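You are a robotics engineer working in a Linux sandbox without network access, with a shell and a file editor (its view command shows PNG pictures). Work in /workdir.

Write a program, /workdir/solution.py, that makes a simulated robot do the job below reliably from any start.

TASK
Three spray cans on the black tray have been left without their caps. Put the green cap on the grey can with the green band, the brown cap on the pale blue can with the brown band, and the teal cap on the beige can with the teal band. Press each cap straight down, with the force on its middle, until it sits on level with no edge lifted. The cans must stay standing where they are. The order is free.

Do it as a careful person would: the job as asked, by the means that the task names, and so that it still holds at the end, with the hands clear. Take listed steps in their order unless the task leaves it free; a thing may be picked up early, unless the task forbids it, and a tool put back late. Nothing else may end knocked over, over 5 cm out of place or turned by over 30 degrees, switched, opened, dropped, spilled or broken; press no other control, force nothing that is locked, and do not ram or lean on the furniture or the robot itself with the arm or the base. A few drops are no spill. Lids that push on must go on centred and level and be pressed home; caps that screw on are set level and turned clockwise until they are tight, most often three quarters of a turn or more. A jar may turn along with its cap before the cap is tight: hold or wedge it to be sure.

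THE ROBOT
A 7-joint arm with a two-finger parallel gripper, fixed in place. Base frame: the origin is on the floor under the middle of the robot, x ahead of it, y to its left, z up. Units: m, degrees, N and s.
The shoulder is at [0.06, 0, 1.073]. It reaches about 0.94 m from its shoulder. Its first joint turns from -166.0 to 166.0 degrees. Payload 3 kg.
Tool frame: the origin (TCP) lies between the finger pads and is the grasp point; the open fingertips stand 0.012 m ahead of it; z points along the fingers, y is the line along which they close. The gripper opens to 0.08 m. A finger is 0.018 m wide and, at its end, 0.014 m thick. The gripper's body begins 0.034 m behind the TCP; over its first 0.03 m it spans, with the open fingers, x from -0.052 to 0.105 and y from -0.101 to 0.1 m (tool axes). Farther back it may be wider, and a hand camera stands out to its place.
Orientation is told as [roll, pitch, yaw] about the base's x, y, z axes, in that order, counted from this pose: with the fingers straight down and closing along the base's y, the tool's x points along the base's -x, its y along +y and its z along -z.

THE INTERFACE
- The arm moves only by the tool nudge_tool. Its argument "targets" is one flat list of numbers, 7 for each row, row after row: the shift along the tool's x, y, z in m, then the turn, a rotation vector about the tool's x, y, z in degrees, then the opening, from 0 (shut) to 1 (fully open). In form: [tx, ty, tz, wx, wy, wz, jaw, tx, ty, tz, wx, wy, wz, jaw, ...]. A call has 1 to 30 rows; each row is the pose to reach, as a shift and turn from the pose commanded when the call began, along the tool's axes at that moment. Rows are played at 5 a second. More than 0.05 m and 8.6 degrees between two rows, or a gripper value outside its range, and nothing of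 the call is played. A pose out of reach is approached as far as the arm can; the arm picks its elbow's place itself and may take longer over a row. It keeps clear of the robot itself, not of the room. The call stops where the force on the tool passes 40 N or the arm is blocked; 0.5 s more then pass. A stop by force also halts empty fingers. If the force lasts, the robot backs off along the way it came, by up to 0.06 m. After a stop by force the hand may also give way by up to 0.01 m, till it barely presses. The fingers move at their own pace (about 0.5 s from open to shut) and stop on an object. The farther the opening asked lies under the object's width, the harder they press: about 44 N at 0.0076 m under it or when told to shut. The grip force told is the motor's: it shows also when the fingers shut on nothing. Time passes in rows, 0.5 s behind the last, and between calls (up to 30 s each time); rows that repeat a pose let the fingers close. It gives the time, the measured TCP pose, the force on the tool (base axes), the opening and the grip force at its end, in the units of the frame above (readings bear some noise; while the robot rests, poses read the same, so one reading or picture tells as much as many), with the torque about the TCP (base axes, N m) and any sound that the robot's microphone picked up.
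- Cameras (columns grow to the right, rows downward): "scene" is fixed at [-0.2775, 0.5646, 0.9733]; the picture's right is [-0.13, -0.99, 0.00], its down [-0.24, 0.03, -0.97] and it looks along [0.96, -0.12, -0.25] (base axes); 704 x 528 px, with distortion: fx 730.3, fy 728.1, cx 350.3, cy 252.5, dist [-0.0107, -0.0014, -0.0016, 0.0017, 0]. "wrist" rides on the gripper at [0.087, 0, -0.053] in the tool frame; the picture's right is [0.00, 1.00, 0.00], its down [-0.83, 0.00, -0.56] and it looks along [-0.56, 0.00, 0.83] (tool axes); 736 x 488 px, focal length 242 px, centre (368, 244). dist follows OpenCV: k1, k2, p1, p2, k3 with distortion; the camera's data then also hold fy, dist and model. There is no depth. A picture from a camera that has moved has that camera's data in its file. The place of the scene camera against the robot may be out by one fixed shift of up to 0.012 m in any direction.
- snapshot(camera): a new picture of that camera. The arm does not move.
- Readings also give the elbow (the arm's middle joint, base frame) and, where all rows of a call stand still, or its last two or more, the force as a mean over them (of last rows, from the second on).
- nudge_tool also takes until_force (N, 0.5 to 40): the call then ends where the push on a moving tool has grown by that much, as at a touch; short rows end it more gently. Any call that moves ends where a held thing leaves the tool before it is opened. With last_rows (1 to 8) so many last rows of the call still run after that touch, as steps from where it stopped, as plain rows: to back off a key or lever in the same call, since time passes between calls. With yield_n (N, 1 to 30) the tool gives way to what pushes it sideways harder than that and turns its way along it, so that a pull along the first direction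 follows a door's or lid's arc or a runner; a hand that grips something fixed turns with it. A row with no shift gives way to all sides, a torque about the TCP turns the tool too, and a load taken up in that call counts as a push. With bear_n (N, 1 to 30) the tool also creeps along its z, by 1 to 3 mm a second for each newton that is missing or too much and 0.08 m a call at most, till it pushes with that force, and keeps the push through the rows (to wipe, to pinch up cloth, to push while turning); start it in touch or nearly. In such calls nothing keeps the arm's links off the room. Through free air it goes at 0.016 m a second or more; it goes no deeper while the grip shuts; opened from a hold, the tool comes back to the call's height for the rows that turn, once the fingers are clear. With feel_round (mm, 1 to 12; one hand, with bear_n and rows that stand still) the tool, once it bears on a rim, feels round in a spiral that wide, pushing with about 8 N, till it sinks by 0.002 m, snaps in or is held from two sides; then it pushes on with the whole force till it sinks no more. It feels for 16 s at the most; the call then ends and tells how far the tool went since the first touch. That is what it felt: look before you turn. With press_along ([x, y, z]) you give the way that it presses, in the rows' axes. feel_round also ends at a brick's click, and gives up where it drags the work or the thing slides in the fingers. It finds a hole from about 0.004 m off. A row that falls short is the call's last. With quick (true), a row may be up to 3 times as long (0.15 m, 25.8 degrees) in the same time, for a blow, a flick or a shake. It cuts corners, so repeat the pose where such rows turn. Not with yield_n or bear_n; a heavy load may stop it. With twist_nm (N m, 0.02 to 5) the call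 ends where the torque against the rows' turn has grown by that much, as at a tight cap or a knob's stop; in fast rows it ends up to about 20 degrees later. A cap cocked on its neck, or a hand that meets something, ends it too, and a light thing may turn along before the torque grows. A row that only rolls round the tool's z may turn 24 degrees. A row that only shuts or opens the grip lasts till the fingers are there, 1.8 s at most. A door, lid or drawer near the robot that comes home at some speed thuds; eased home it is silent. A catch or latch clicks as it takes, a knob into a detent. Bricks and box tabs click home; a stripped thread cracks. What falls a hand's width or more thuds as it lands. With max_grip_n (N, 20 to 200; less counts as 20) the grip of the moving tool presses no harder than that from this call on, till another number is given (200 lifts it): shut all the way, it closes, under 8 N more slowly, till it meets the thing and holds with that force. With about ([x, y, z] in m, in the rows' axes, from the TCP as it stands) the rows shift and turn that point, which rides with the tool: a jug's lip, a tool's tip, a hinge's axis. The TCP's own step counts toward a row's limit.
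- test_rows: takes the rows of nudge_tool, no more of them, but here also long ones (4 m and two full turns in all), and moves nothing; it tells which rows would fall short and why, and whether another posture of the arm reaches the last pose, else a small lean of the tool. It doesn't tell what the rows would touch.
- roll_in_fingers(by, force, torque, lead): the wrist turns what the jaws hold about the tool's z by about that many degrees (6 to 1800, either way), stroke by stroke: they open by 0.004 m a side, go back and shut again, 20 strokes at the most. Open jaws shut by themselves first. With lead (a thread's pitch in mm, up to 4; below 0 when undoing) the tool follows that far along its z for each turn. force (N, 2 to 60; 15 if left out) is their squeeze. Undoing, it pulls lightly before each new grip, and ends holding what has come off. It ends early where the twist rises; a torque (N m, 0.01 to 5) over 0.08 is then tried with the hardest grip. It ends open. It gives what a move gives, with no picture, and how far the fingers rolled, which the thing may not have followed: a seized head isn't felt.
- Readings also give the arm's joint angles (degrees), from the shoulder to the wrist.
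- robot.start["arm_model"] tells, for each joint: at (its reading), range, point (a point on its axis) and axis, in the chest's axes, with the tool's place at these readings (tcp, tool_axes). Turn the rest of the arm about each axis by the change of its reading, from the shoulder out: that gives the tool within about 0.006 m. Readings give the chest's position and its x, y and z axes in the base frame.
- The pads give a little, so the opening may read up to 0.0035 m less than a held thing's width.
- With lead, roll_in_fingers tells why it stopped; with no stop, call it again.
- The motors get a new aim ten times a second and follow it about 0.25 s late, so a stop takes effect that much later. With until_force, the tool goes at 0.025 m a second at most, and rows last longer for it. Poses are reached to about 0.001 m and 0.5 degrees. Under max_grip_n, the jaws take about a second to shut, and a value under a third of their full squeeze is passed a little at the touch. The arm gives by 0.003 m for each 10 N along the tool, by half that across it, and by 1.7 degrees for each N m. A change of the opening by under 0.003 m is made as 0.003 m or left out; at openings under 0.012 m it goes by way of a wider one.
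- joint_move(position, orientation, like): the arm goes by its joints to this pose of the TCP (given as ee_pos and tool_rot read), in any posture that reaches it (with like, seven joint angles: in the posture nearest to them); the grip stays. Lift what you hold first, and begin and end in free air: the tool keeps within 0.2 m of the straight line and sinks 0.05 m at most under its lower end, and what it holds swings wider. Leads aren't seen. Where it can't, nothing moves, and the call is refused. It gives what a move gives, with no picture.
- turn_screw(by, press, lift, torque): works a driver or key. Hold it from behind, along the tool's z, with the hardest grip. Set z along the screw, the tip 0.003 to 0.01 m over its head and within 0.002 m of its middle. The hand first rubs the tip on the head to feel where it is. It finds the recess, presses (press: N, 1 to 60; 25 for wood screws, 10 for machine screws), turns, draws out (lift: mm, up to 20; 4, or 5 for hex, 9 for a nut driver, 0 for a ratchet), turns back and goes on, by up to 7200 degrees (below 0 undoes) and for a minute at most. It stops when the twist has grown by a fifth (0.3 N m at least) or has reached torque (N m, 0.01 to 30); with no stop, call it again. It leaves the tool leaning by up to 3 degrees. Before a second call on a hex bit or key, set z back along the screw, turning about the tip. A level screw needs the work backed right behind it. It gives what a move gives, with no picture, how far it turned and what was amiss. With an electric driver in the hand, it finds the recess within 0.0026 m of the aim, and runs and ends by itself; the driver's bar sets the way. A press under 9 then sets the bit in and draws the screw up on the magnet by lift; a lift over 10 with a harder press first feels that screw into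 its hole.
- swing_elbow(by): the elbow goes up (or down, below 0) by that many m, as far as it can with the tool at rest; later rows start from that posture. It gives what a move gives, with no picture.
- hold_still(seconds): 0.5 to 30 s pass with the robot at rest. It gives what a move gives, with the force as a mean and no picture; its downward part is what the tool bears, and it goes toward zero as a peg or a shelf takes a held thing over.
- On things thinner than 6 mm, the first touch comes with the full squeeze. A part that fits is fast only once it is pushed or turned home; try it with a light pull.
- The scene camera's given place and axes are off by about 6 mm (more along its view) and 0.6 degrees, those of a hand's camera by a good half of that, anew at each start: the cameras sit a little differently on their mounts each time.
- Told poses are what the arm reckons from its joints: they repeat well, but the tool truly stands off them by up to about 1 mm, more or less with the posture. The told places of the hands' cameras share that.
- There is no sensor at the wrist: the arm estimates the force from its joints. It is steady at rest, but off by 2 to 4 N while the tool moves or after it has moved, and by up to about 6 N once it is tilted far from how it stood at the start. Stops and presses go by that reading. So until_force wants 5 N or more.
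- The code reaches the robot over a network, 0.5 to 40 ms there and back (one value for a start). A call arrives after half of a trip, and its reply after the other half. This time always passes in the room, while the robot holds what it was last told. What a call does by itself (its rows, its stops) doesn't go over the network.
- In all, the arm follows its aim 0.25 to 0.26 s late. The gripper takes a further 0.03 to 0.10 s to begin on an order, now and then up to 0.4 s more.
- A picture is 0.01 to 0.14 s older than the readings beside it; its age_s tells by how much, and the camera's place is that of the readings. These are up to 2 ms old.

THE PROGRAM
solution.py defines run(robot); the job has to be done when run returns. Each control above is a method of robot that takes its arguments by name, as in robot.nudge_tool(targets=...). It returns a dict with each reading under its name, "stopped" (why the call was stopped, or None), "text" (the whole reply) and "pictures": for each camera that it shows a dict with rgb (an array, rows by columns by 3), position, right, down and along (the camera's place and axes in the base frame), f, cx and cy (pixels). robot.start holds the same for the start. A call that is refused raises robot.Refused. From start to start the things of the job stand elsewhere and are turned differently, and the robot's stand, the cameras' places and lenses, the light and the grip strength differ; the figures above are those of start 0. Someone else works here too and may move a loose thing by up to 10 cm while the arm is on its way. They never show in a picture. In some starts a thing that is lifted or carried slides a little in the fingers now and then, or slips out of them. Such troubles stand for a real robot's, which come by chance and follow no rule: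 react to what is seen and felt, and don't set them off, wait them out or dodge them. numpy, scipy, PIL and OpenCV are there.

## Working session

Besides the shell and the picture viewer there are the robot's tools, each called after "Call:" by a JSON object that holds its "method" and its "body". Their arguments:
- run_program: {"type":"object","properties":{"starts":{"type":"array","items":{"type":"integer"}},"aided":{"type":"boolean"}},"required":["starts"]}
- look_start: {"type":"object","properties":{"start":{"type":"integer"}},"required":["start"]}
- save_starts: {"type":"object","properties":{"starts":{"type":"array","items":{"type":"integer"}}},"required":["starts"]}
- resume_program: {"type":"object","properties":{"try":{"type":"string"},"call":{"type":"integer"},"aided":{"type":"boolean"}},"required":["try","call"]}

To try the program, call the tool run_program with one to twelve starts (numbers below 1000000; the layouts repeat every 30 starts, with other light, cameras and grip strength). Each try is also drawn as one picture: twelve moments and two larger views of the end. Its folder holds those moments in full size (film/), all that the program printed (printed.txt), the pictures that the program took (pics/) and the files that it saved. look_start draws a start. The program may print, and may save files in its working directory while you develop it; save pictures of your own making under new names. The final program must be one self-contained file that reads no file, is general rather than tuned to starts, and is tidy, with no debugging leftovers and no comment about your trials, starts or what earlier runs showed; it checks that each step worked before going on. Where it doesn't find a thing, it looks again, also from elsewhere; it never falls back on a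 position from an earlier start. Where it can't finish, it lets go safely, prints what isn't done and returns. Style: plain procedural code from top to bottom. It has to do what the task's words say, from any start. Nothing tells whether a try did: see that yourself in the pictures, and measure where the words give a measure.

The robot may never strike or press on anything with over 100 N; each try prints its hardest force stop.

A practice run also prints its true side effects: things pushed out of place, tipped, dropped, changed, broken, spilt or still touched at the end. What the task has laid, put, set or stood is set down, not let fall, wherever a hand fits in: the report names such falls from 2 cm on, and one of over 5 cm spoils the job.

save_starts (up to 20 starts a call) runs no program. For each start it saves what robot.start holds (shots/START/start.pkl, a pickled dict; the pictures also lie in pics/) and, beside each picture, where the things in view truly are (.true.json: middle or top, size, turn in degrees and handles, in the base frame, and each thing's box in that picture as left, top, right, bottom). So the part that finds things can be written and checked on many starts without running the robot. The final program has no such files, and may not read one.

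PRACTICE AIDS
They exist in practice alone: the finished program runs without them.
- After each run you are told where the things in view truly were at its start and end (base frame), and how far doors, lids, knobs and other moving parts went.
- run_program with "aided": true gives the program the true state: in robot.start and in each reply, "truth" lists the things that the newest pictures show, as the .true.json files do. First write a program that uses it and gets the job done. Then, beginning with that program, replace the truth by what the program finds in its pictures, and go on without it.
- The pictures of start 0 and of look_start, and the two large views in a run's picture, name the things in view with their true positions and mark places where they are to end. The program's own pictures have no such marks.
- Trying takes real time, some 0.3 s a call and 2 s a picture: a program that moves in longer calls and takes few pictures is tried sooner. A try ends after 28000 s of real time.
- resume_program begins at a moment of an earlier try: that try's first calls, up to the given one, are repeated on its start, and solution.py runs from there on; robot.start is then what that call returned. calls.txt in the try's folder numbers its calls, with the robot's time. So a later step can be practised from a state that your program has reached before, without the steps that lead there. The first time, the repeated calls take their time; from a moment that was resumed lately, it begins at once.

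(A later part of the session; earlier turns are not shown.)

```bash
cd /workdir; ls; ls dev runs; wc -l dev/m*.py
```

```text
__pycache__
dev
pics
runs
sheet.py
shots
solution.py
start0
dev:
d.py
feas.py
feas2.py
head.py
lay.pkl
lay.py
m0.py
m1.py
m2.py
m3.py
m4.py
m5.py
m6.py
m7.py
mk.sh
model.py
old_m5.txt
sol.py
t1.py
t2.py
t3.py
t4.py
t5.py
t6.py
u.py
x1.py
x2.py
xhead.py
xlog.py

runs:
003_start14
004_start29
005_start9
006_start9
007_start9
008_start0
008_start13
008_start14
008_start18
008_start19
008_start2
008_start23
008_start26
008_start5
008_start8
009_start2
010_start31
010_start48
010_start50
010_start53
010_start59
011_start32
011_start38
   69 dev/m0.py
  143 dev/m1.py
  113 dev/m2.py
  153 dev/m3.py
  105 dev/m4.py
  202 dev/m5.py
   66 dev/m6.py
  324 dev/m7.py
   24 dev/model.py
 1199 total
```

```bash
cd /workdir; cat dev/m0.py dev/m1.py dev/m2.py dev/m3.py
```

```text
"""Put three spray-can caps on their cans.

The wrist camera surveys the black tray, which gives the places of the caps and cans and a
map of all else that stands there. Each cap is then gripped in a pose that keeps the arm clear
(a cap that cannot be gripped where it stands is first drawn out with a fingertip), set on its
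can, pressed home on its middle and checked.

Units are m, degrees and N. A pose is x, y, z, yaw, pitch, roll in the base frame.
"""
import heapq
from types import SimpleNamespace

import cv2
import numpy as np
from scipy import ndimage, optimize
from scipy.spatial import ConvexHull, KDTree
from scipy.spatial.transform import Rotation

# Caps and cans, by the colour of the cap: their common radius, the cap's height and the
# height of the can's shoulder.
NAMES = ("green", "brown", "teal")
RADIUS = {"green": 0.026, "brown": 0.0275, "teal": 0.023}
CAP_HEIGHT = {"green": 0.052, "brown": 0.052, "teal": 0.045}
SHOULDER = {"green": 0.151, "brown": 0.141, "teal": 0.138}
BEVEL = 0.0035
REST = 0.003
CAN_COLOUR = {"green": "bluish", "brown": "bluish", "teal": "brown"}

# The tray: half its outer depth and width, and its rim.
TRAY_HALF = np.array([0.202, 0.198])
RIM_WIDTH, RIM_HEIGHT = 0.012, 0.052
TALLEST = 0.22
GRID, MAP_MARGIN = 0.003, 0.09

# The robot.
ARM_ROOT = np.array([0.06, 0.0, 1.073])
WRIST_REACH = 0.716
FINGERS_DOWN = np.diag([-1.0, 1.0, -1.0])
LENS_PLACE = np.array([0.0866, 0.0, -0.0534])
LENS_AXES = np.array([[0.0, -0.8269, -0.5624], [1.0, 0.0, 0.0], [0.0, -0.5624, 0.8269]])
FULL_OPENING = 0.08

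# The room that the arm must keep from things, and the room beyond which more is no better.
LEAST_ROOM, AMPLE_ROOM = 0.004, 0.011
# The jaws' play around a cap, and the range of a grip: yaw from the bearing, pitch, roll, offset, depth.
GRIP_PLAY = 0.01
GRIP_LOW, GRIP_HIGH = (-115, -45, -10, -0.005, 0.006), (205, 45, 10, 0.005, 0.013)
# The range of a touch: yaw from the bearing, pitch, roll, and the opening, signed by the finger.
TOUCH_LOW, TOUCH_HIGH = (-115, -45, -45, -0.08), (205, 45, 45, 0.08)

# Where the camera looks from: back and left from the tray's middle, yaw from its bearing, and pitch.
SEARCH_HEIGHT = 1.04
HIGH_VIEWS = [(-0.13, 0.06, -60, 20), (-0.06, -0.21, 70, 20), (0.06, -0.03, 180, 25)]
LOW_VIEWS = [(0.04, 0.04, 190, 20), (0.1, -0.07, 180, 20), (0.09, -0.18, 160, 25), (-0.01, -0.21, 100, 15),
             (-0.11, -0.16, 45, 10), (-0.2, -0.06, 0, 5), (-0.09, 0.07, -70, 15)]

UP = np.array([0.0, 0.0, 1.0])

arm = SimpleNamespace(robot=None, reading=None, opening=FULL_OPENING)
camera = SimpleNamespace(error=np.zeros(6), gain=None)
tray = SimpleNamespace(middle=None, yaw=None, floor=None)
scene = SimpleNamespace(caps={}, cans={}, loose=set(), done=set(), held=None, heights=None, room=None)
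random = np.random.default_rng(0)


class Trouble(Exception):
    """A step did not work out."""


# ---------------------------------------------------------------- geometry of the robot

def unit(vectors):
    return vectors / np.maximum(np.linalg.norm(vectors, axis=-1, keepdims=True), 1e-9)


def heading(degrees):
    """The level unit vector(s) at this angle from the base's x."""
    angle = np.radians(degrees)
    return np.stack([np.cos(angle), np.sin(angle), 0 * angle], -1)


def bearing(points):
    """The direction in which points lie from the arm's root."""
    return np.degrees(np.arctan2(points[..., 1], points[..., 0] - ARM_ROOT[0]))


def tool_axes(angles):
    return Rotation.from_euler("ZYX", angles, degrees=True).as_matrix() @ FINGERS_DOWN


def box(x, y, z):
    return [(a, b, c) for a in np.ravel(x) for b in np.ravel(y) for c in np.ravel(z)]


def ring(radius, z=0.0, count=20):
    return radius * heading(np.arange(count) * 360 / count) + z * UP


def wheel(radius, y):
    return ring(radius, y)[:, [0, 2, 1]]


def skin(pieces, step):
    """Points about a step apart on the surfaces of convex pieces, each given by its corners."""
    points = []
    for corners in map(np.vstack, pieces):
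        points.append(corners)
        for a, b, c in corners[ConvexHull(corners).simplices]:
            n = int(1.5 * np.linalg.norm([a - b, b - c, c - a], axis=1).max() / step) + 1
            i, j = np.nonzero(np.add.outer(range(n + 1), range(n + 1)) <= n)
            points.append(a + np.outer(i / n, b - a) + np.outer(j / n, c - a))
    points = np.vstack(points)
    return points[np.unique(np.round(points / step), axis=0, return_index=True)[1]]


# The left finger, from its pad's middle, and the hand, from the TCP, in the tool's axes.
FINGER_PIECES = [
    [box((-0.009, 0.009), (0, 0.014), (0.012, -0.006))],
    [box((-0.009, 0.009), (0.005, 0.015), -0.006),
     box((-0.0105, 0.0105), (0.008, 0.0264), (-0.027, -0.034))]]
FINGER = skin(FINGER_PIECES, 0.006)
HAND = skin([
    [box((-0.018, 0.018), (-0.094, 0.094), -0.034), box((-0.016, 0.016), (-0.101, 0.1), -0.044),
     box((-0.032, 0.032), (-0.03, 0.03), -0.09), box((-0.024, 0.024), (-0.104, 0.1), -0.09),
     box((-0.022, 0.022), (-0.095, 0.095), -0.102)],
    [box((-0.052, -0.03), (-0.02, 0.02), (-0.04, -0.08))],
    [box(x, (-0.014, 0.014), z)
     for x, z in ((0.07, -0.058), (0.092, -0.043), (0.106, -0.063), (0.084, -0.078))],
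    [box(0.02, (-0.005, 0.005), (-0.086, -0.097)), box(0.08, (-0.005, 0.005), (-0.06, -0.071))],
    [ring(0.044, -0.1), ring(0.044, -0.155), box((-0.03, 0.03), (-0.092, -0.05), (-0.102, -0.125))],
    [box((-0.012, 0.012), (0.04, 0.101), (-0.1, -0.127))]], 0.009)
# The wrist and the forearm's end, from the wrist's middle; y is the sixth joint's axis.
WRIST = skin([[wheel(0.05, 0.044), wheel(0.05, -0.04), wheel(0.04, -0.056),
               ring(0.044, 0.051) + (0.088, 0, 0), ring(0.044, -0.06) + (0.088, 0, 0)]], 0.014)
FOREARM = skin([[wheel(0.052, 0.045), wheel(0.053, 0.1), wheel(0.04, 0.128)],
                [wheel(0.05, 0.06), wheel(0.04, 0.12), box(-0.14, (0.06, 0.11), (-0.03, 0.03))]], 0.014)


def wrist_of(places, axes):
    """For poses of the tool, with the elbow up: the wrist's middle, its axes, the forearm's axes."""
    along = axes[:, :, 2]
    flange = places - 0.207 * along
    forearm = unit(flange - ARM_ROOT)
    for _ in range(4):
        hinge = unit(np.cross(forearm, along))
        outward = np.cross(along, hinge)
        middle = flange - 0.088 * outward
        stretch = np.linalg.norm(middle - ARM_ROOT, axis=1, keepdims=True)
        line = (middle - ARM_ROOT) / stretch
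        cosine = (0.3928 ** 2 + stretch ** 2 - 0.3266 ** 2) / (2 * 0.3928 * stretch)
        bend = np.arccos(np.clip(cosine, -1, 1)) + np.radians(12.1)
        forearm = line * np.cos(bend) - unit(UP - line * line[:, 2:]) * np.sin(bend)
    return (middle, np.stack([outward, hinge, along], -1),
            np.stack([forearm, hinge, np.cross(forearm, hinge)], -1))


def within_reach(pose):
    """The pose, drawn in towards the robot as far as the arm needs."""
    pose = np.array(pose, float)
    axes = tool_axes(pose[3:])[None]
    while np.linalg.norm(wrist_of(pose[None, :3], axes)[0] - ARM_ROOT) > WRIST_REACH + 0.001:
        pose[:3] += 0.002 * unit((ARM_ROOT - pose[:3]) * (1, 1, 0.1))
    return pose


# ---------------------------------------------------------------- moving

def pose_now():
    """The measured pose, its yaw counted as the last joint turns."""
    place = np.array(arm.reading["ee_pos"], float)
    roll, pitch, yaw = arm.reading["tool_rot"]
    lowest = bearing(place) - 135
    return np.r_[place, lowest + (yaw - lowest) % 360, pitch, roll]


def play(rows, **options):
    """Play rows of shifts and turns; returns why they were stopped, or None."""
    jaw = arm.opening / FULL_OPENING
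    targets = [float(value) for row in rows for value in (*row, jaw)]
    arm.reading = arm.robot.nudge_tool(targets=targets, **options)
    return arm.reading["stopped"]


def move(goal, step=0.035, **options):
    """Go straight to a pose, from a pose in free air; returns why it was stopped, or None."""
    start = pose_now()
    way = goal - start
    count = int(max(np.linalg.norm(way[:3]) / step, abs(way[3:]).sum() / 7.5)) + 1
    poses = [within_reach(start + way * (row + 1) / count) for row in range(count)]
    for first in range(0, count, 30):
        start = pose_now()
        back = tool_axes(start[3:]).T
        rows = [[*back @ (pose[:3] - start[:3]),
                 *Rotation.from_matrix(back @ tool_axes(pose[3:])).as_rotvec(degrees=True)]
                for pose in poses[first:first + 30]]
        stopped = play(rows, **options)
        if stopped:
            return stopped


def shift(way, step=0.02, **options):
    """Shift the tool's aim along the base's axes; returns why it was stopped, or None."""
    way = tool_axes(pose_now()[3:]).T @ way
    count = min(int(np.linalg.norm(way) / step) + 1, 30)
    return play([[*way * (row + 1) / count, 0, 0, 0] for row in range(count)], **options)


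def set_jaws(opening, **options):
    arm.opening = min(opening, FULL_OPENING)
    return play(np.zeros((3, 6)), **options)


# ---------------------------------------------------------------- pictures

def lens_pose(view, error=None):
    """Place and axes of the camera for a view, corrected for how it sits on its mount."""
    error = camera.error if error is None else error
    axes = view.axes @ LENS_AXES @ Rotation.from_rotvec(error[3:]).as_matrix()
    return view.place + view.axes @ (LENS_PLACE + error[:3]), axes


def project(view, points, error=None):
    """Column and row at which points show in a view."""
    place, axes = lens_pose(view, error)
    local = (points - place) @ axes
    return view.centre + view.focal * local[..., :2] / np.maximum(local[..., 2:], 1e-3)


def paint(mask, view, points, margin=0):
    """Mark the convex outline of points in a mask, with a margin in pixels."""
    outline = cv2.convexHull(np.clip(project(view, points), -5000, 5000).round().astype(np.int32))
    cv2.fillConvexPoly(mask, outline, 1)
    if margin:
        cv2.polylines(mask, [outline], True, 1, 2 * margin)


def read(layer, pixels):
    """A layer's values at pixels of any array shape; zero outside of the picture."""
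    flat = np.float32(pixels).reshape(-1, 2)
    padded = np.resize(flat, (len(flat) // 1024 + 1, 1024, 2))
    values = cv2.remap(layer, padded, None, cv2.INTER_LINEAR)
    return values.reshape(-1, *layer.shape[2:])[:len(flat)].reshape(pixels.shape[:-1] + layer.shape[2:])


def soft(value, low, high):
    """A ramp from 0 at low to 1 at high."""
    return np.clip((value - low) / (high - low), 0, 1)


def make_view(picture, opening):
    """A picture with the tool's pose, the part that the hand leaves open, and its colour layers."""
    axes = np.array([picture["right"], picture["down"], picture["along"]], float).T @ LENS_AXES.T
    axes = Rotation.from_matrix(axes).as_matrix()
    view = SimpleNamespace(axes=axes, place=picture["position"] - axes @ LENS_PLACE,
                           focal=picture["f"], centre=np.array([picture["cx"], picture["cy"]]))
    rgb = np.float32(picture["rgb"])
    if camera.gain is None:
        white = np.median(rgb[-30:].reshape(-1, 3), axis=0)
        camera.gain = np.float32(white[1] / white)
    view.rgb = cv2.GaussianBlur(rgb * camera.gain, (0, 0), 0.7)

    hidden = np.zeros(rgb.shape[:2], np.uint8)
    hidden[-75:] = 1
    for piece in FINGER_PIECES:
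        for side in (1, -1):
            corners = (np.vstack(piece) + (0, opening / 2, 0)) * (1, side, 1)
            paint(hidden, view, view.place + corners @ axes.T, margin=16)
    view.open = np.float32(1 - hidden)
    red, green, blue = cv2.split(view.rgb)
    view.value = view.rgb.max(2)
    view.lit = soft(view.value, 30, 50)
    scale = view.value + 10
    view.green = soft((green - np.maximum(red, blue)) / scale, 0.2, 0.35)
    view.teal = soft((np.minimum(green, blue) - red) / scale, 0.16, 0.28)
    view.brown = (soft(np.minimum(red - blue, 2.5 * (red - green)) / scale, 0.13, 0.22)
                  * soft((red - green) / scale, 0.35, 0.27))
    view.bluish = view.lit * soft((blue - red) / scale, -0.02, 0.05) * soft((green - blue) / scale, 0.06, 0.0)
    return view


def look():
    picture = arm.robot.snapshot(camera="wrist")["pictures"]["wrist"]
    return make_view(picture, arm.reading["gripper_width"])


def vote(views, layers, points, prior=0.0):
    """The mean product of layers over the views that see the points; prior where none does."""
    total, weight = 0.5 * prior, 0.5
    for view in views:
        pixels = project(view, points)
        seen = read(view.open, pixels)
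        total = total + seen * np.prod([read(getattr(view, layer), pixels) for layer in layers], 0)
        weight = weight + seen
    return total / weight


# ---------------------------------------------------------------- finding the tray

def tray_axes(yaw=None):
    """Rows: towards the tray's back, to its left, and up."""
    yaw = tray.yaw if yaw is None else yaw
    return np.array([heading(yaw), heading(yaw + 90), UP])


def find_tray(views):
    """Match the tray's dark outline to the views; returns how well it matches, from 0 to 1."""
    step = 0.01
    x, y = np.mgrid[-0.3:1.2:step, -1.1:1.2:step]
    patch = np.stack(np.mgrid[-33:34, -33:34], -1) * step
    best = 0
    for floor in np.arange(0.45, 0.72, 0.015):
        points = np.stack([x, y, np.full_like(x, floor + RIM_HEIGHT)], -1)
        dark = 1 - vote(views, ["lit"], points, prior=0.6)
        for yaw in np.arange(0.0, 90.0, 3.0):
            beyond = (abs(patch @ tray_axes(yaw)[:2, :2].T) - TRAY_HALF).max(-1)
            inner, outer = (beyond < 0) & (beyond > -0.03), (beyond > 0) & (beyond < 0.03)
            match = cv2.filter2D(dark, -1, inner / inner.sum() - outer / outer.sum())
            peak = np.unravel_index(match.argmax(), match.shape)
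            if match[peak] > best:
                best, tray.floor = match[peak], floor
                tray.middle = np.array([x[peak], y[peak], 0])
                tray.yaw = yaw + 90 * np.round((bearing(tray.middle) - yaw) / 90)
    return best


# ---------------------------------------------------------------- finding caps and cans

def tray_grid(margin=0.0):
    """Level points over the tray and a margin, in rows towards its back and columns to its left."""
    back, left = (np.arange(-half, half, GRID) for half in TRAY_HALF + margin)
    return tray.middle + np.stack(np.meshgrid(back, left, indexing="ij"), -1) @ tray_axes()[:2]


def round_mean(values, outer, inner=-1.0):
    """For each cell of a grid, the mean over a disc or ring about it."""
    distance = np.hypot(*np.mgrid[-15:16, -15:16]) * GRID
    kernel = (distance > inner) & (distance <= outer)
    return cv2.filter2D(values, -1, kernel / kernel.sum())


def best_place(score, radius):
    """The best place for a round thing inside the rim, and its score."""
    grid = tray_grid()
    inside = (abs((grid - tray.middle) @ tray_axes()[:2].T) < TRAY_HALF - radius).all(-1)
    peak = np.unravel_index(np.argmax(score * inside), score.shape)
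    return grid[peak], score[peak]


def cap_score(views, name):
    """How much each place looks like a lit disc of the cap's colour with free air above."""
    radius, top = RADIUS[name], tray_grid() + (tray.floor + CAP_HEIGHT[name]) * UP
    colour = vote(views, [name, "lit"], top)
    disc = round_mean(colour, radius - 0.003) - round_mean(colour, radius + 0.01, radius + 0.003)
    above = round_mean(vote(views, ["lit"], top + 0.07 * UP, prior=1.0), 0.01)
    return np.maximum(disc, 0) * soft(above, 0.9, 0.7)


def can_score(views, name):
    """How much each place looks like the can: its band, its body and its lit top."""
    radius, foot = RADIUS[name], tray_grid() + tray.floor * UP
    band, body, weight = 0.0, 0.0, 1.0
    for view in views:
        towards = unit(lens_pose(view)[0] - foot)
        front = foot + radius * unit(towards * (1, 1, 0))
        pixels = project(view, front + 0.022 * UP)
        seen = read(view.open, pixels) * soft(towards[..., 2], 0.98, 0.93)
        band = band + seen * read(getattr(view, name), pixels)
        for height in (0.06, 0.08, 0.1):
            colour = read(getattr(view, CAN_COLOUR[name]), project(view, front + height * UP))
            body = body + seen * colour / 3
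        weight = weight + seen
    lit = vote(views, ["lit"], foot + SHOULDER[name] * UP)
    top = round_mean(lit, radius - 0.002)
    outline = top - round_mean(lit, radius + 0.01, radius + 0.003)
    return (round_mean(np.sqrt(band * body) / weight, 0.01)
            * soft(top, 0.6, 0.95) * soft(outline, 0.0, 0.4))


# ---------------------------------------------------------------- measuring by edges

def find_edges(view, points, outward, window):
    """Search along each way outward from points for a step from lit to dark.

    Returns which points have one, its pixels, and the ways as seen in the picture.
    """
    pixels = project(view, points)
    along = unit(project(view, points + 0.001 * np.cross(outward[:, 1], outward[:, 0])) - pixels)
    normals = along[:, ::-1] * (1, -1)
    normals *= np.sign(np.sum(normals * (project(view, points + 0.001 * outward[:, 0]) - pixels), 1))[:, None]
    steps = np.arange(-window - 2, window + 2.1, 0.5)
    lines = pixels[:, None] + steps[:, None] * normals[:, None]
    profile = read(view.value, lines)
    fall = profile[:, :-4] - profile[:, 4:]
    rows, peak = np.arange(len(points)), fall[:, 2:-2].argmax(1) + 2
    before, at, after = (fall[rows, peak + k] for k in (-1, 0, 1))
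    offset = steps[peak + 2] + 0.25 * (after - before) / np.maximum(2 * at - before - after, 1e-3)
    good = ((at > 12) & (at >= np.maximum(before, after)) & (profile[rows, peak + 6] < 45)
            & (read(view.open, lines).min(1) > 0.99))
    return good, pixels + offset[:, None] * normals, normals


def cap_outline(view, name, foot):
    """Points on the edge of a standing cap's top, each with its way outward and its surface's other axis."""
    outward = ring(1.0, count=40)
    points = RADIUS[name] * outward + (CAP_HEIGHT[name] - BEVEL) * UP
    return points, np.stack([outward, 0 * outward + UP], 1)


def can_outline(view, name, foot):
    """The same for the sides of a can and the far edge of its shoulder."""
    radius, towards = RADIUS[name], (lens_pose(view)[0] - foot) * (1, 1, 0)
    outward = ring(1.0, count=40)
    outward = outward[outward @ towards < radius]
    points, ways = radius * outward + SHOULDER[name] * UP, np.stack([outward, 0 * outward + UP], 1)
    if np.linalg.norm(towards) > 3 * radius:
        spread = np.degrees(np.arccos(radius / np.linalg.norm(towards)))
        sides = heading(np.degrees(np.arctan2(towards[1], towards[0])) + np.repeat([spread, -spread], 12))
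        heights = np.tile(np.linspace(0.06, SHOULDER[name] - 0.005, 12), 2)
        points = np.vstack([points, radius * sides + heights[:, None] * UP])
        ways = np.vstack([ways, np.stack([sides, np.cross(sides, UP)], 1)])
    return points, ways


def rim_outline(view, name, foot):
    """The same for those outer edges of the tray's rim that the camera sees from within."""
    points, ways = [np.zeros((0, 3))], [np.zeros((0, 2, 3))]
    for axis in (0, 1):
        for outward in (tray_axes()[axis], -tray_axes()[axis]):
            if (lens_pose(view)[0] - foot) @ outward < TRAY_HALF[axis]:
                line = np.outer(np.linspace(-0.18, 0.18, 20), tray_axes()[1 - axis])
                points.append(line + TRAY_HALF[axis] * outward + RIM_HEIGHT * UP)
                ways.append(np.tile([-outward, UP], (20, 1, 1)))
    return np.vstack(points), np.vstack(ways)


def fit_outlines(views, things, calibrate=False, windows=(4, 2, 2)):
    """Shift things, given as (outline, name, place), till their outlines lie on the views' edges.

    With calibrate, the camera's error and the tray's height and turn are fitted along with them.
    Returns, for each thing, the share of its outline that has an edge.
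    """
    count = len(things)
    for window in windows:
        found, shown = [], np.zeros(count)
        for view in views:
            for index, (outline, name, place) in enumerate(things):
                foot = place + tray.floor * UP
                offsets, ways = outline(view, name, foot)
                good, pixels, normals = find_edges(view, foot + offsets, ways, window)
                shown[index] += np.sum(read(view.open, project(view, foot + offsets)) > 0.99)
                found += [(index, foot + offsets[k] - view.place, view.axes, (pixels[k] - view.centre) / view.focal,
                           normals[k] * view.focal, np.cross(UP, offsets[k]) * (outline is rim_outline))
                          for k in np.flatnonzero(good)]
        if not found:
            return shown * 0
        which, rays, axes, seen, normals, turning = map(np.array, zip(*found))

        def misses(values):
            shifts, swell = values[:3 * count].reshape(count, 3)[which, :2], values[2:3 * count:3]
            floor, turn, *error = values[3 * count:] if calibrate else np.zeros(8)
            error = camera.error + error
            moved = rays + np.c_[shifts, np.full(len(rays), floor)] + turn * turning
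            local = np.einsum("ni,nij->nj", moved, axes) - LENS_PLACE - error[:3]
            local = local @ LENS_AXES @ Rotation.from_rotvec(error[3:]).as_matrix()
            pixels = np.sum((local[:, :2] / local[:, 2:] - seen) * normals, 1) + 1000 * swell[which]
            return np.r_[pixels, 1000 * swell, 20 * values, error * np.repeat([150, 75], 3)]

        start = np.zeros(3 * count + 8 * calibrate)
        values = optimize.least_squares(misses, start, loss="cauchy", f_scale=window / 4, x_scale=0.001).x
        for index, (_, _, place) in enumerate(things):
            place[:2] += values[3 * index:3 * index + 2]
        if calibrate:
            tray.floor += values[-8]
            tray.yaw += np.degrees(values[-7])
            camera.error = camera.error + values[-6:]
    return np.bincount(which, abs(misses(values)[:len(which)]) < 1, count) / np.maximum(shown, 20)
```

```bash
cd /workdir; cat dev/m4.py dev/m5.py
```

```text
# ---------------------------------------------------------------- mapping the other things

def disc_of(radius):
    cells = int(radius / GRID)
    return np.hypot(*np.mgrid[-cells:cells + 1, -cells:cells + 1]) * GRID <= radius + 1e-6


def bare_masks(view, level):
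    """Where a view shows the bare tray, and where it shows it plain for some way around."""
    on_tray = np.zeros(view.value.shape, np.uint8)
    corners = box(*np.outer(TRAY_HALF, (-1, 1)), (tray.floor, tray.floor + RIM_HEIGHT))
    paint(on_tray, view, tray.middle + corners @ tray_axes())
    smooth = cv2.GaussianBlur(view.rgb, (0, 0), 1.1)
    value = smooth.max(2)
    bare = (view.value < 2.4 * level) & (np.ptp(smooth, axis=2) < 0.3 * (value + 10))
    bare = cv2.morphologyEx(np.uint8(bare), cv2.MORPH_OPEN, np.ones((5, 5), np.uint8))
    ridges = cv2.morphologyEx(value, cv2.MORPH_TOPHAT, np.ones((13, 13), np.uint8))
    plain = np.uint8((value < 2.2 * level) & (ridges < 0.55 * level))
    plain = cv2.erode(plain, cv2.getStructuringElement(cv2.MORPH_ELLIPSE, (13, 13)))
    return bare * on_tray * view.open, plain * on_tray * view.open


def map_heights(views):
    """Heights over the tray's floor of all but the caps and cans.

    Space through which a view shows the bare tray is free; what is left, and has a footing, is a thing.
    """
    grid = tray_grid(MAP_MARGIN)
    local = (grid - tray.middle) @ tray_axes()[:2].T
    beyond = (abs(local) - TRAY_HALF).max(-1)
    inside = beyond < -RIM_WIDTH - 0.006
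    floor = np.float32(grid[inside] + tray.floor * UP)
    values = [np.where(read(view.open, project(view, floor)) > 0.99, read(view.value, project(view, floor)), 255)
              for view in views]
    level = np.percentile(np.percentile(values, 30, axis=0), 50)

    layers = np.arange(0.03, TALLEST, 0.006)
    solid = np.repeat(inside[..., None], len(layers), 2)
    busy = inside.copy()
    for view in views:
        bare, plain = bare_masks(view, level)
        solid[inside] &= read(bare, project(view, floor[:, None] + layers[:, None] * UP)) < 0.9
        busy[inside] &= read(plain, project(view, floor + 0.115 * UP)) < 0.9

    apart = np.min([np.linalg.norm(grid - place * (1, 1, 0), axis=-1) - RADIUS[name]
                    for name, place in [*scene.caps.items(), *scene.cans.items()]], 0)
    footing = ndimage.binary_opening(solid[..., :10].any(2) & (apart > 0.005), disc_of(0.007))
    heights = np.zeros(inside.shape)
    for index, layer in enumerate(layers):
        if index % 5 == 4:
            footing = ndimage.binary_dilation(footing, disc_of(0.0045)) & (apart > 0.003)
        borne = ndimage.maximum_filter(heights, 3) > layer - 0.037
        heights[footing & borne & solid[..., index]] = layer + 0.006

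    # Mirrors and thin dark things show only as a busy patch; they count as tall.
    busy = ndimage.binary_closing(busy, disc_of(0.009))
    busy &= (apart > 0.015) & ~ndimage.binary_dilation(heights > 0.1, disc_of(0.015))
    heights[ndimage.binary_dilation(ndimage.binary_opening(busy, disc_of(0.013)), disc_of(0.009))] = TALLEST

    # Nothing is measured outside: the arm keeps above the rim, more so at the sides, and off the back.
    heights = np.maximum(heights, (RIM_HEIGHT + 0.002) * (beyond > -RIM_WIDTH))
    heights[(abs(local[..., 1]) > TRAY_HALF[1] + 0.05) & (local[..., 0] > 0.07)] = RIM_HEIGHT + 0.045
    heights[local[..., 0] > TRAY_HALF[0] + 0.005] = 1.0
    return heights


def room_around(heights):
    """For each cell of the space over the map, its distance from things; below zero inside them."""
    free = (np.arange(0.5, 85) * GRID) > heights[..., None]
    outside, inside = ndimage.distance_transform_edt(free), ndimage.distance_transform_edt(~free)
    return np.float32(np.where(free, outside - 0.5, 0.5 - inside) * GRID)


def room_with(caps, capped):
    """The distances with these caps standing on the tray and the cans, some of them capped."""
    cylinders = [(place, RADIUS[name], CAP_HEIGHT[name]) for name, place in caps.items()]
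    for name, place in scene.cans.items():
        radius, top = RADIUS[name], SHOULDER[name]
        if name in capped:
            cylinders.append((place, radius, top + REST + CAP_HEIGHT[name]))
        else:
            cylinders += [(place, radius, top), (place, radius - 0.006, top + 0.01),
                          (place, 0.55 * radius, top + 0.017), (place, 0.008, top + 0.033)]
    room, grid = scene.room.copy(), tray_grid(MAP_MARGIN)
    for place, radius, top in cylinders:
        aside = np.linalg.norm(grid - place * (1, 1, 0), axis=-1) - radius
        near = aside < 0.025
        aside, over = aside[near, None], np.arange(0.5, room.shape[2]) * GRID - top
        distance = np.hypot(np.maximum(aside, 0), np.maximum(over, 0)) + np.minimum(np.maximum(aside, over), 0)
        room[near] = np.minimum(room[near], distance)
    return room


def map_cells(points):
    """Points in the map's cells, as fractions."""
    corner = np.r_[-TRAY_HALF - MAP_MARGIN - GRID / 2, 0]
    return ((points - tray.middle - tray.floor * UP) @ tray_axes().T - corner) / GRID


def at_points(values, points):
    """The values of a level map at points."""
    cells = map_cells(points).astype(int)
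    return values.ravel()[np.ravel_multi_index((cells[..., 0], cells[..., 1]), values.shape, mode="clip")]


# ---------------------------------------------------------------- planning

def search(score, low, high, count=3000):
    """The best score in a box and its values, by random trials that close in on the best ones.

    score takes rows of values, and a stride by which it may thin out its work.
    """
    low, high = np.array(low, float), np.array(high, float)
    values = random.uniform(low, high, (count, len(low)))
    values = values[np.argsort(-score(values, 4))[:24]]
    for spread in (0.08, 0.06, 0.04, 0.03, 0.02, 0.012, 0.008, 0.004):
        steps = random.normal(size=(len(values), 16, len(low))) * spread * (high - low)
        steps[:, 0] = 0
        trials = np.clip(values[:, None] + steps, low, high)
        scores = score(trials.reshape(-1, len(low)), 1).reshape(len(values), -1)
        order = np.argsort(-scores.max(1))[:max(6, len(values) * 3 // 4)]
        values = trials[order, scores.argmax(1)[order]]
    return scores.max(), values[0]


def clearance(room, poses, openings, stride=1):
    """The least distance of the arm from things in each pose; poses near the arm's limits count as tight."""
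    places, axes = poses[:, :3], tool_axes(poses[:, 3:])
    middle, wrist_axes, forearm_axes = wrist_of(places, axes)
    across = np.einsum("ni,nij->nj", axes[:, :, 0], wrist_axes)
    expected = bearing(places) - poses[:, 3]
    last_joint = expected + (np.degrees(np.arctan2(-across[:, 1], -across[:, 0])) - expected + 180) % 360 - 180
    bend = np.degrees(np.arccos(np.clip(np.sum(forearm_axes[:, :, 0] * axes[:, :, 2], 1), -1, 1)))
    least = LEAST_ROOM + np.min([3 * (WRIST_REACH - np.linalg.norm(middle - ARM_ROOT, axis=1)),
                                 0.001 * (161 - abs(last_joint + 45)), 0.001 * (bend - 10)], 0)
    spread = axes[:, :, 1] * np.reshape(openings, (-1, 1)) / 2
    for points, origins, turns, slack in (
            (FINGER, places + spread, axes, 0.003), (FINGER * (1, -1, 1), places - spread, axes, 0.003),
            (HAND, places, axes, 0), (WRIST, middle, wrist_axes, 0), (FOREARM, middle, forearm_axes, 0)):
        some = np.flatnonzero(least > -0.02)
        turns = np.float32(tray_axes() @ turns[some] / GRID)
        cells = np.int32(turns @ np.float32(points[::stride].T) + np.float32(map_cells(origins[some]))[..., None])
        flat = np.ravel_multi_index((cells[:, 0], cells[:, 1], cells[:, 2]), room.shape, mode="clip")
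        least[some] = np.minimum(least[some], room.ravel()[flat].min(1) + slack)
    return np.maximum(least, -0.02)


def grip_poses(name, places, values):
    """Poses that grip standing caps; values: yaw from the bearing, pitch, roll, offset, depth."""
    angles = values[:, :3] + np.outer(bearing(places), (1, 0, 0))
    depth = values[:, 4] + RADIUS[name] * abs(np.sin(np.radians(values[:, 2])))
    pads = (places + heading(angles[:, 0]) * values[:, 3:4]
            + np.outer(tray.floor + CAP_HEIGHT[name] - depth, UP))
    return np.c_[pads - 0.003 * tool_axes(angles)[:, :, 2], angles]


def grip_score(room, name, places, values, stride):
    """Room comes first; upright, centred and deep grips are better."""
    least = clearance(room, grip_poses(name, places, values), 2 * RADIUS[name] + GRIP_PLAY, stride)
    return np.minimum(least, AMPLE_ROOM) - abs(values) @ (0, 2e-5, 2e-4, 0.2, -0.2)


def plan_grip(room, name, place):
    """The best grip on a cap that stands at a place."""
    _, values = search(lambda values, stride: grip_score(room, name, place, values, stride),
                       GRIP_LOW, GRIP_HIGH, 5000)
    poses, opening = grip_poses(name, place, values[None]), 2 * RADIUS[name] + GRIP_PLAY
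    return SimpleNamespace(name=name, pose=poses[0], opening=opening, way=None,
                           room=clearance(room, poses, opening)[0])


def touch_poses(points, values):
    """Poses in which one fingertip rests on points; values: yaw from the bearing, pitch, roll,
    and the opening, whose sign tells which finger."""
    angles = values[:, :3] + np.outer(bearing(points), (1, 0, 0))
    axes = tool_axes(angles)
    lowest = -np.tanh(30 * axes[:, 2, :2]) * (0.008, 0.006)
    tips = np.c_[lowest[:, 0], lowest[:, 1] + values[:, 3] / 2 + 0.007 * np.sign(values[:, 3]), np.full(len(axes), 0.012)]
    return np.c_[points - np.einsum("nij,nj->ni", axes, tips), angles]


def touch_clearance(room, name, points, values, stride=1):
    """The clearance of such touches on a cap's top, which the other finger must not meet."""
    poses, openings = touch_poses(points, values), abs(values[:, 3])
    lowest = tool_axes(poses[:, 3:])[:, 2, 1] * np.sign(values[:, 3]) < -0.08
    return np.where(lowest | (openings > 2 * RADIUS[name] + 0.012), clearance(room, poses, openings, stride), -0.02)


def best_everywhere(score, places, low, high):
    """The best score at each of many places, which hand their best values on to their neighbours."""
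    low, high, rows = np.array(low, float), np.array(high, float), np.arange(len(places))
    near = np.argsort(np.linalg.norm(places[:, None] - places, axis=-1))[:, :9]
    values, best = random.uniform(low, high, (len(places), len(low))), np.full(len(places), -1.0)
    for turn, spread in enumerate(np.geomspace(0.15, 0.01, 90)):
        trials = values[near[rows, random.integers(near.shape[1], size=len(rows))]]
        trials = np.clip(trials + random.normal(size=trials.shape) * spread * (high - low), low, high)
        if turn < 45 and turn % 3 < 2:
            trials = random.uniform(low, high, trials.shape)
        scores = score(places, trials)
        values[scores > best], best = trials[scores > best], np.maximum(best, scores)
    return best


def risk(room):
    return 3 * soft(room, AMPLE_ROOM, LEAST_ROOM) ** 2


def sliding_distance(toll, place):
    """For each cell of the map, how far a cap has to slide to a place, with the cells' tolls."""
    distance = np.full(toll.shape, 9.0)
    distance[tuple(map_cells(place).astype(int)[:2])] = 0
    steps = -GRID * np.hypot(*np.mgrid[-2:3, -2:3])
    for _ in range(45):
        distance = np.minimum(distance, ndimage.grey_erosion(distance, structure=steps) + toll)
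    return distance


def plan_slide(room, name, place):
    """Where to slide a cap so that it can be gripped, by a way along which a fingertip reaches it."""
    grid = tray_grid(MAP_MARGIN)
    gap = (ndimage.distance_transform_edt(room[:, :, 8] > 0) - 0.5) * GRID - RADIUS[name]
    lattice = place + 0.012 * np.mgrid[-13:14, -13:14].reshape(2, -1).T @ tray_axes()[:2]
    places = lattice[(at_points(gap, lattice) > -0.004) & (np.linalg.norm(lattice - place, axis=1) < 0.16)]
    if not len(places):
        return None
    top = (tray.floor + CAP_HEIGHT[name]) * UP
    touch = best_everywhere(lambda places, values: touch_clearance(room, name, places + top, values, 2),
                            places, TOUCH_LOW, TOUCH_HIGH)
    grip = best_everywhere(lambda places, values: grip_score(room, name, places, values, 2),
                           places, GRIP_LOW, GRIP_HIGH)
    touch = touch[KDTree(places).query(grid)[1]]
    toll = np.where((gap > -0.004) & (touch > -0.002), GRID * soft(gap, 0.005, -0.001) + 0.01 * risk(touch), 9)
    costs = 1 + 12 * at_points(sliding_distance(toll, place), places) + risk(grip - 0.002)
    costs[(grip < LEAST_ROOM + 0.003) | (at_points(gap, places) < 0.002)
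          | (np.linalg.norm(places - place, axis=1) < 0.006)] = 99
    if costs.min() < 20:
        return SimpleNamespace(name=name, cost=costs.min(), goal=places[costs.argmin()], gap=gap, toll=toll)


def plan_stroke(room, slide):
    """The best stroke of a fingertip on a cap's top towards the goal of a slide.

    The finger rests behind the top's middle, so that the cap slides and does not tip.
    """
    name, place = slide.name, scene.caps[slide.name]
    distance = sliding_distance(slide.toll, slide.goal)
    least_gap = min(at_points(slide.gap, place), 0.003) - 0.0011

    def strokes(values):
        ways = heading(values[:, 4] + bearing(place))
        aside = RADIUS[name] * (values[:, 6:] * np.cross(UP, ways) - 0.28 * ways)
        return place + aside + (tray.floor + CAP_HEIGHT[name]) * UP, ways * values[:, 5:6]

    def rooms(values, stride):
        points, ways = strokes(values)
        return np.min([touch_clearance(room, name, points + share * ways, values, stride)
                       for share in np.linspace(0, 1, 2 if stride > 1 else 5)], 0)

    def score(values, stride):
        ways = strokes(values)[1]
        gain = at_points(distance, place) - at_points(distance, place + ways)
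        gaps = at_points(slide.gap, place + ways[:, None] * np.linspace(0.1, 1, 10)[:, None])
        fits = (gain > 0.004) & (gaps.min(1) >= least_gap)
        scores = np.full(len(values), -1.0)
        if fits.any():
            least = rooms(values[fits], stride)
            scores[fits] = (np.minimum(least, AMPLE_ROOM) + 3 * np.minimum(least - LEAST_ROOM - 0.002, 0)
                            + 0.15 * np.minimum(gain[fits], 2 * values[fits, 5])
                            - abs(values[fits]) @ (0, 1e-5, 1e-5, 0, 0, 0, 0.002))
        return scores

    best, values = search(score, (*TOUCH_LOW, 0, 0.008, -0.5), (*TOUCH_HIGH, 360, 0.08, 0.5), 60000)
    points, ways = strokes(values[None])
    return SimpleNamespace(name=name, pose=touch_poses(points, values[None])[0], opening=abs(values[3]),
                           way=ways[0], room=rooms(values[None], 1)[0] if best > -1 else -1)


def plan_steps():
    """Grips and slides, in order, that get the most caps on their cans with the most room."""
    queue, best, count = [(0.0, 0, 0.0, [], dict(scene.caps))], (0, 0.0, []), 0
    for _ in range(20):
        if not queue:
            break
        _, _, cost, steps, caps = heapq.heappop(queue)
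        best = max(best, (len(scene.caps) - len(caps), -cost, steps), key=lambda entry: entry[:2])
        if not caps:
            break
        capped = scene.done | scene.loose | set(scene.caps) - set(caps)
        options = []
        for name, place in caps.items():
            others = {other: caps[other] for other in caps if other != name}
            room = room_with(others, capped)
            grip = plan_grip(room, name, place)
            if grip.room >= LEAST_ROOM:
                options.append((grip, risk(grip.room), others))
            slide = plan_slide(room, name, place) if grip.room < AMPLE_ROOM - 0.004 else None
            if slide and not steps:
                slide.stroke = plan_stroke(room, slide)
            if slide and (steps or slide.stroke.room >= LEAST_ROOM):
                options.append((slide, slide.cost, {**others, name: slide.goal}))
        stuck = len(caps) - len({step.name for step, _, _ in options})
        for step, price, after in options:
            count += 1
            heapq.heappush(queue, (cost + price + 3 * len(after) + 5 * stuck, count, cost + price, steps + [step], after))
    return best[2]
```

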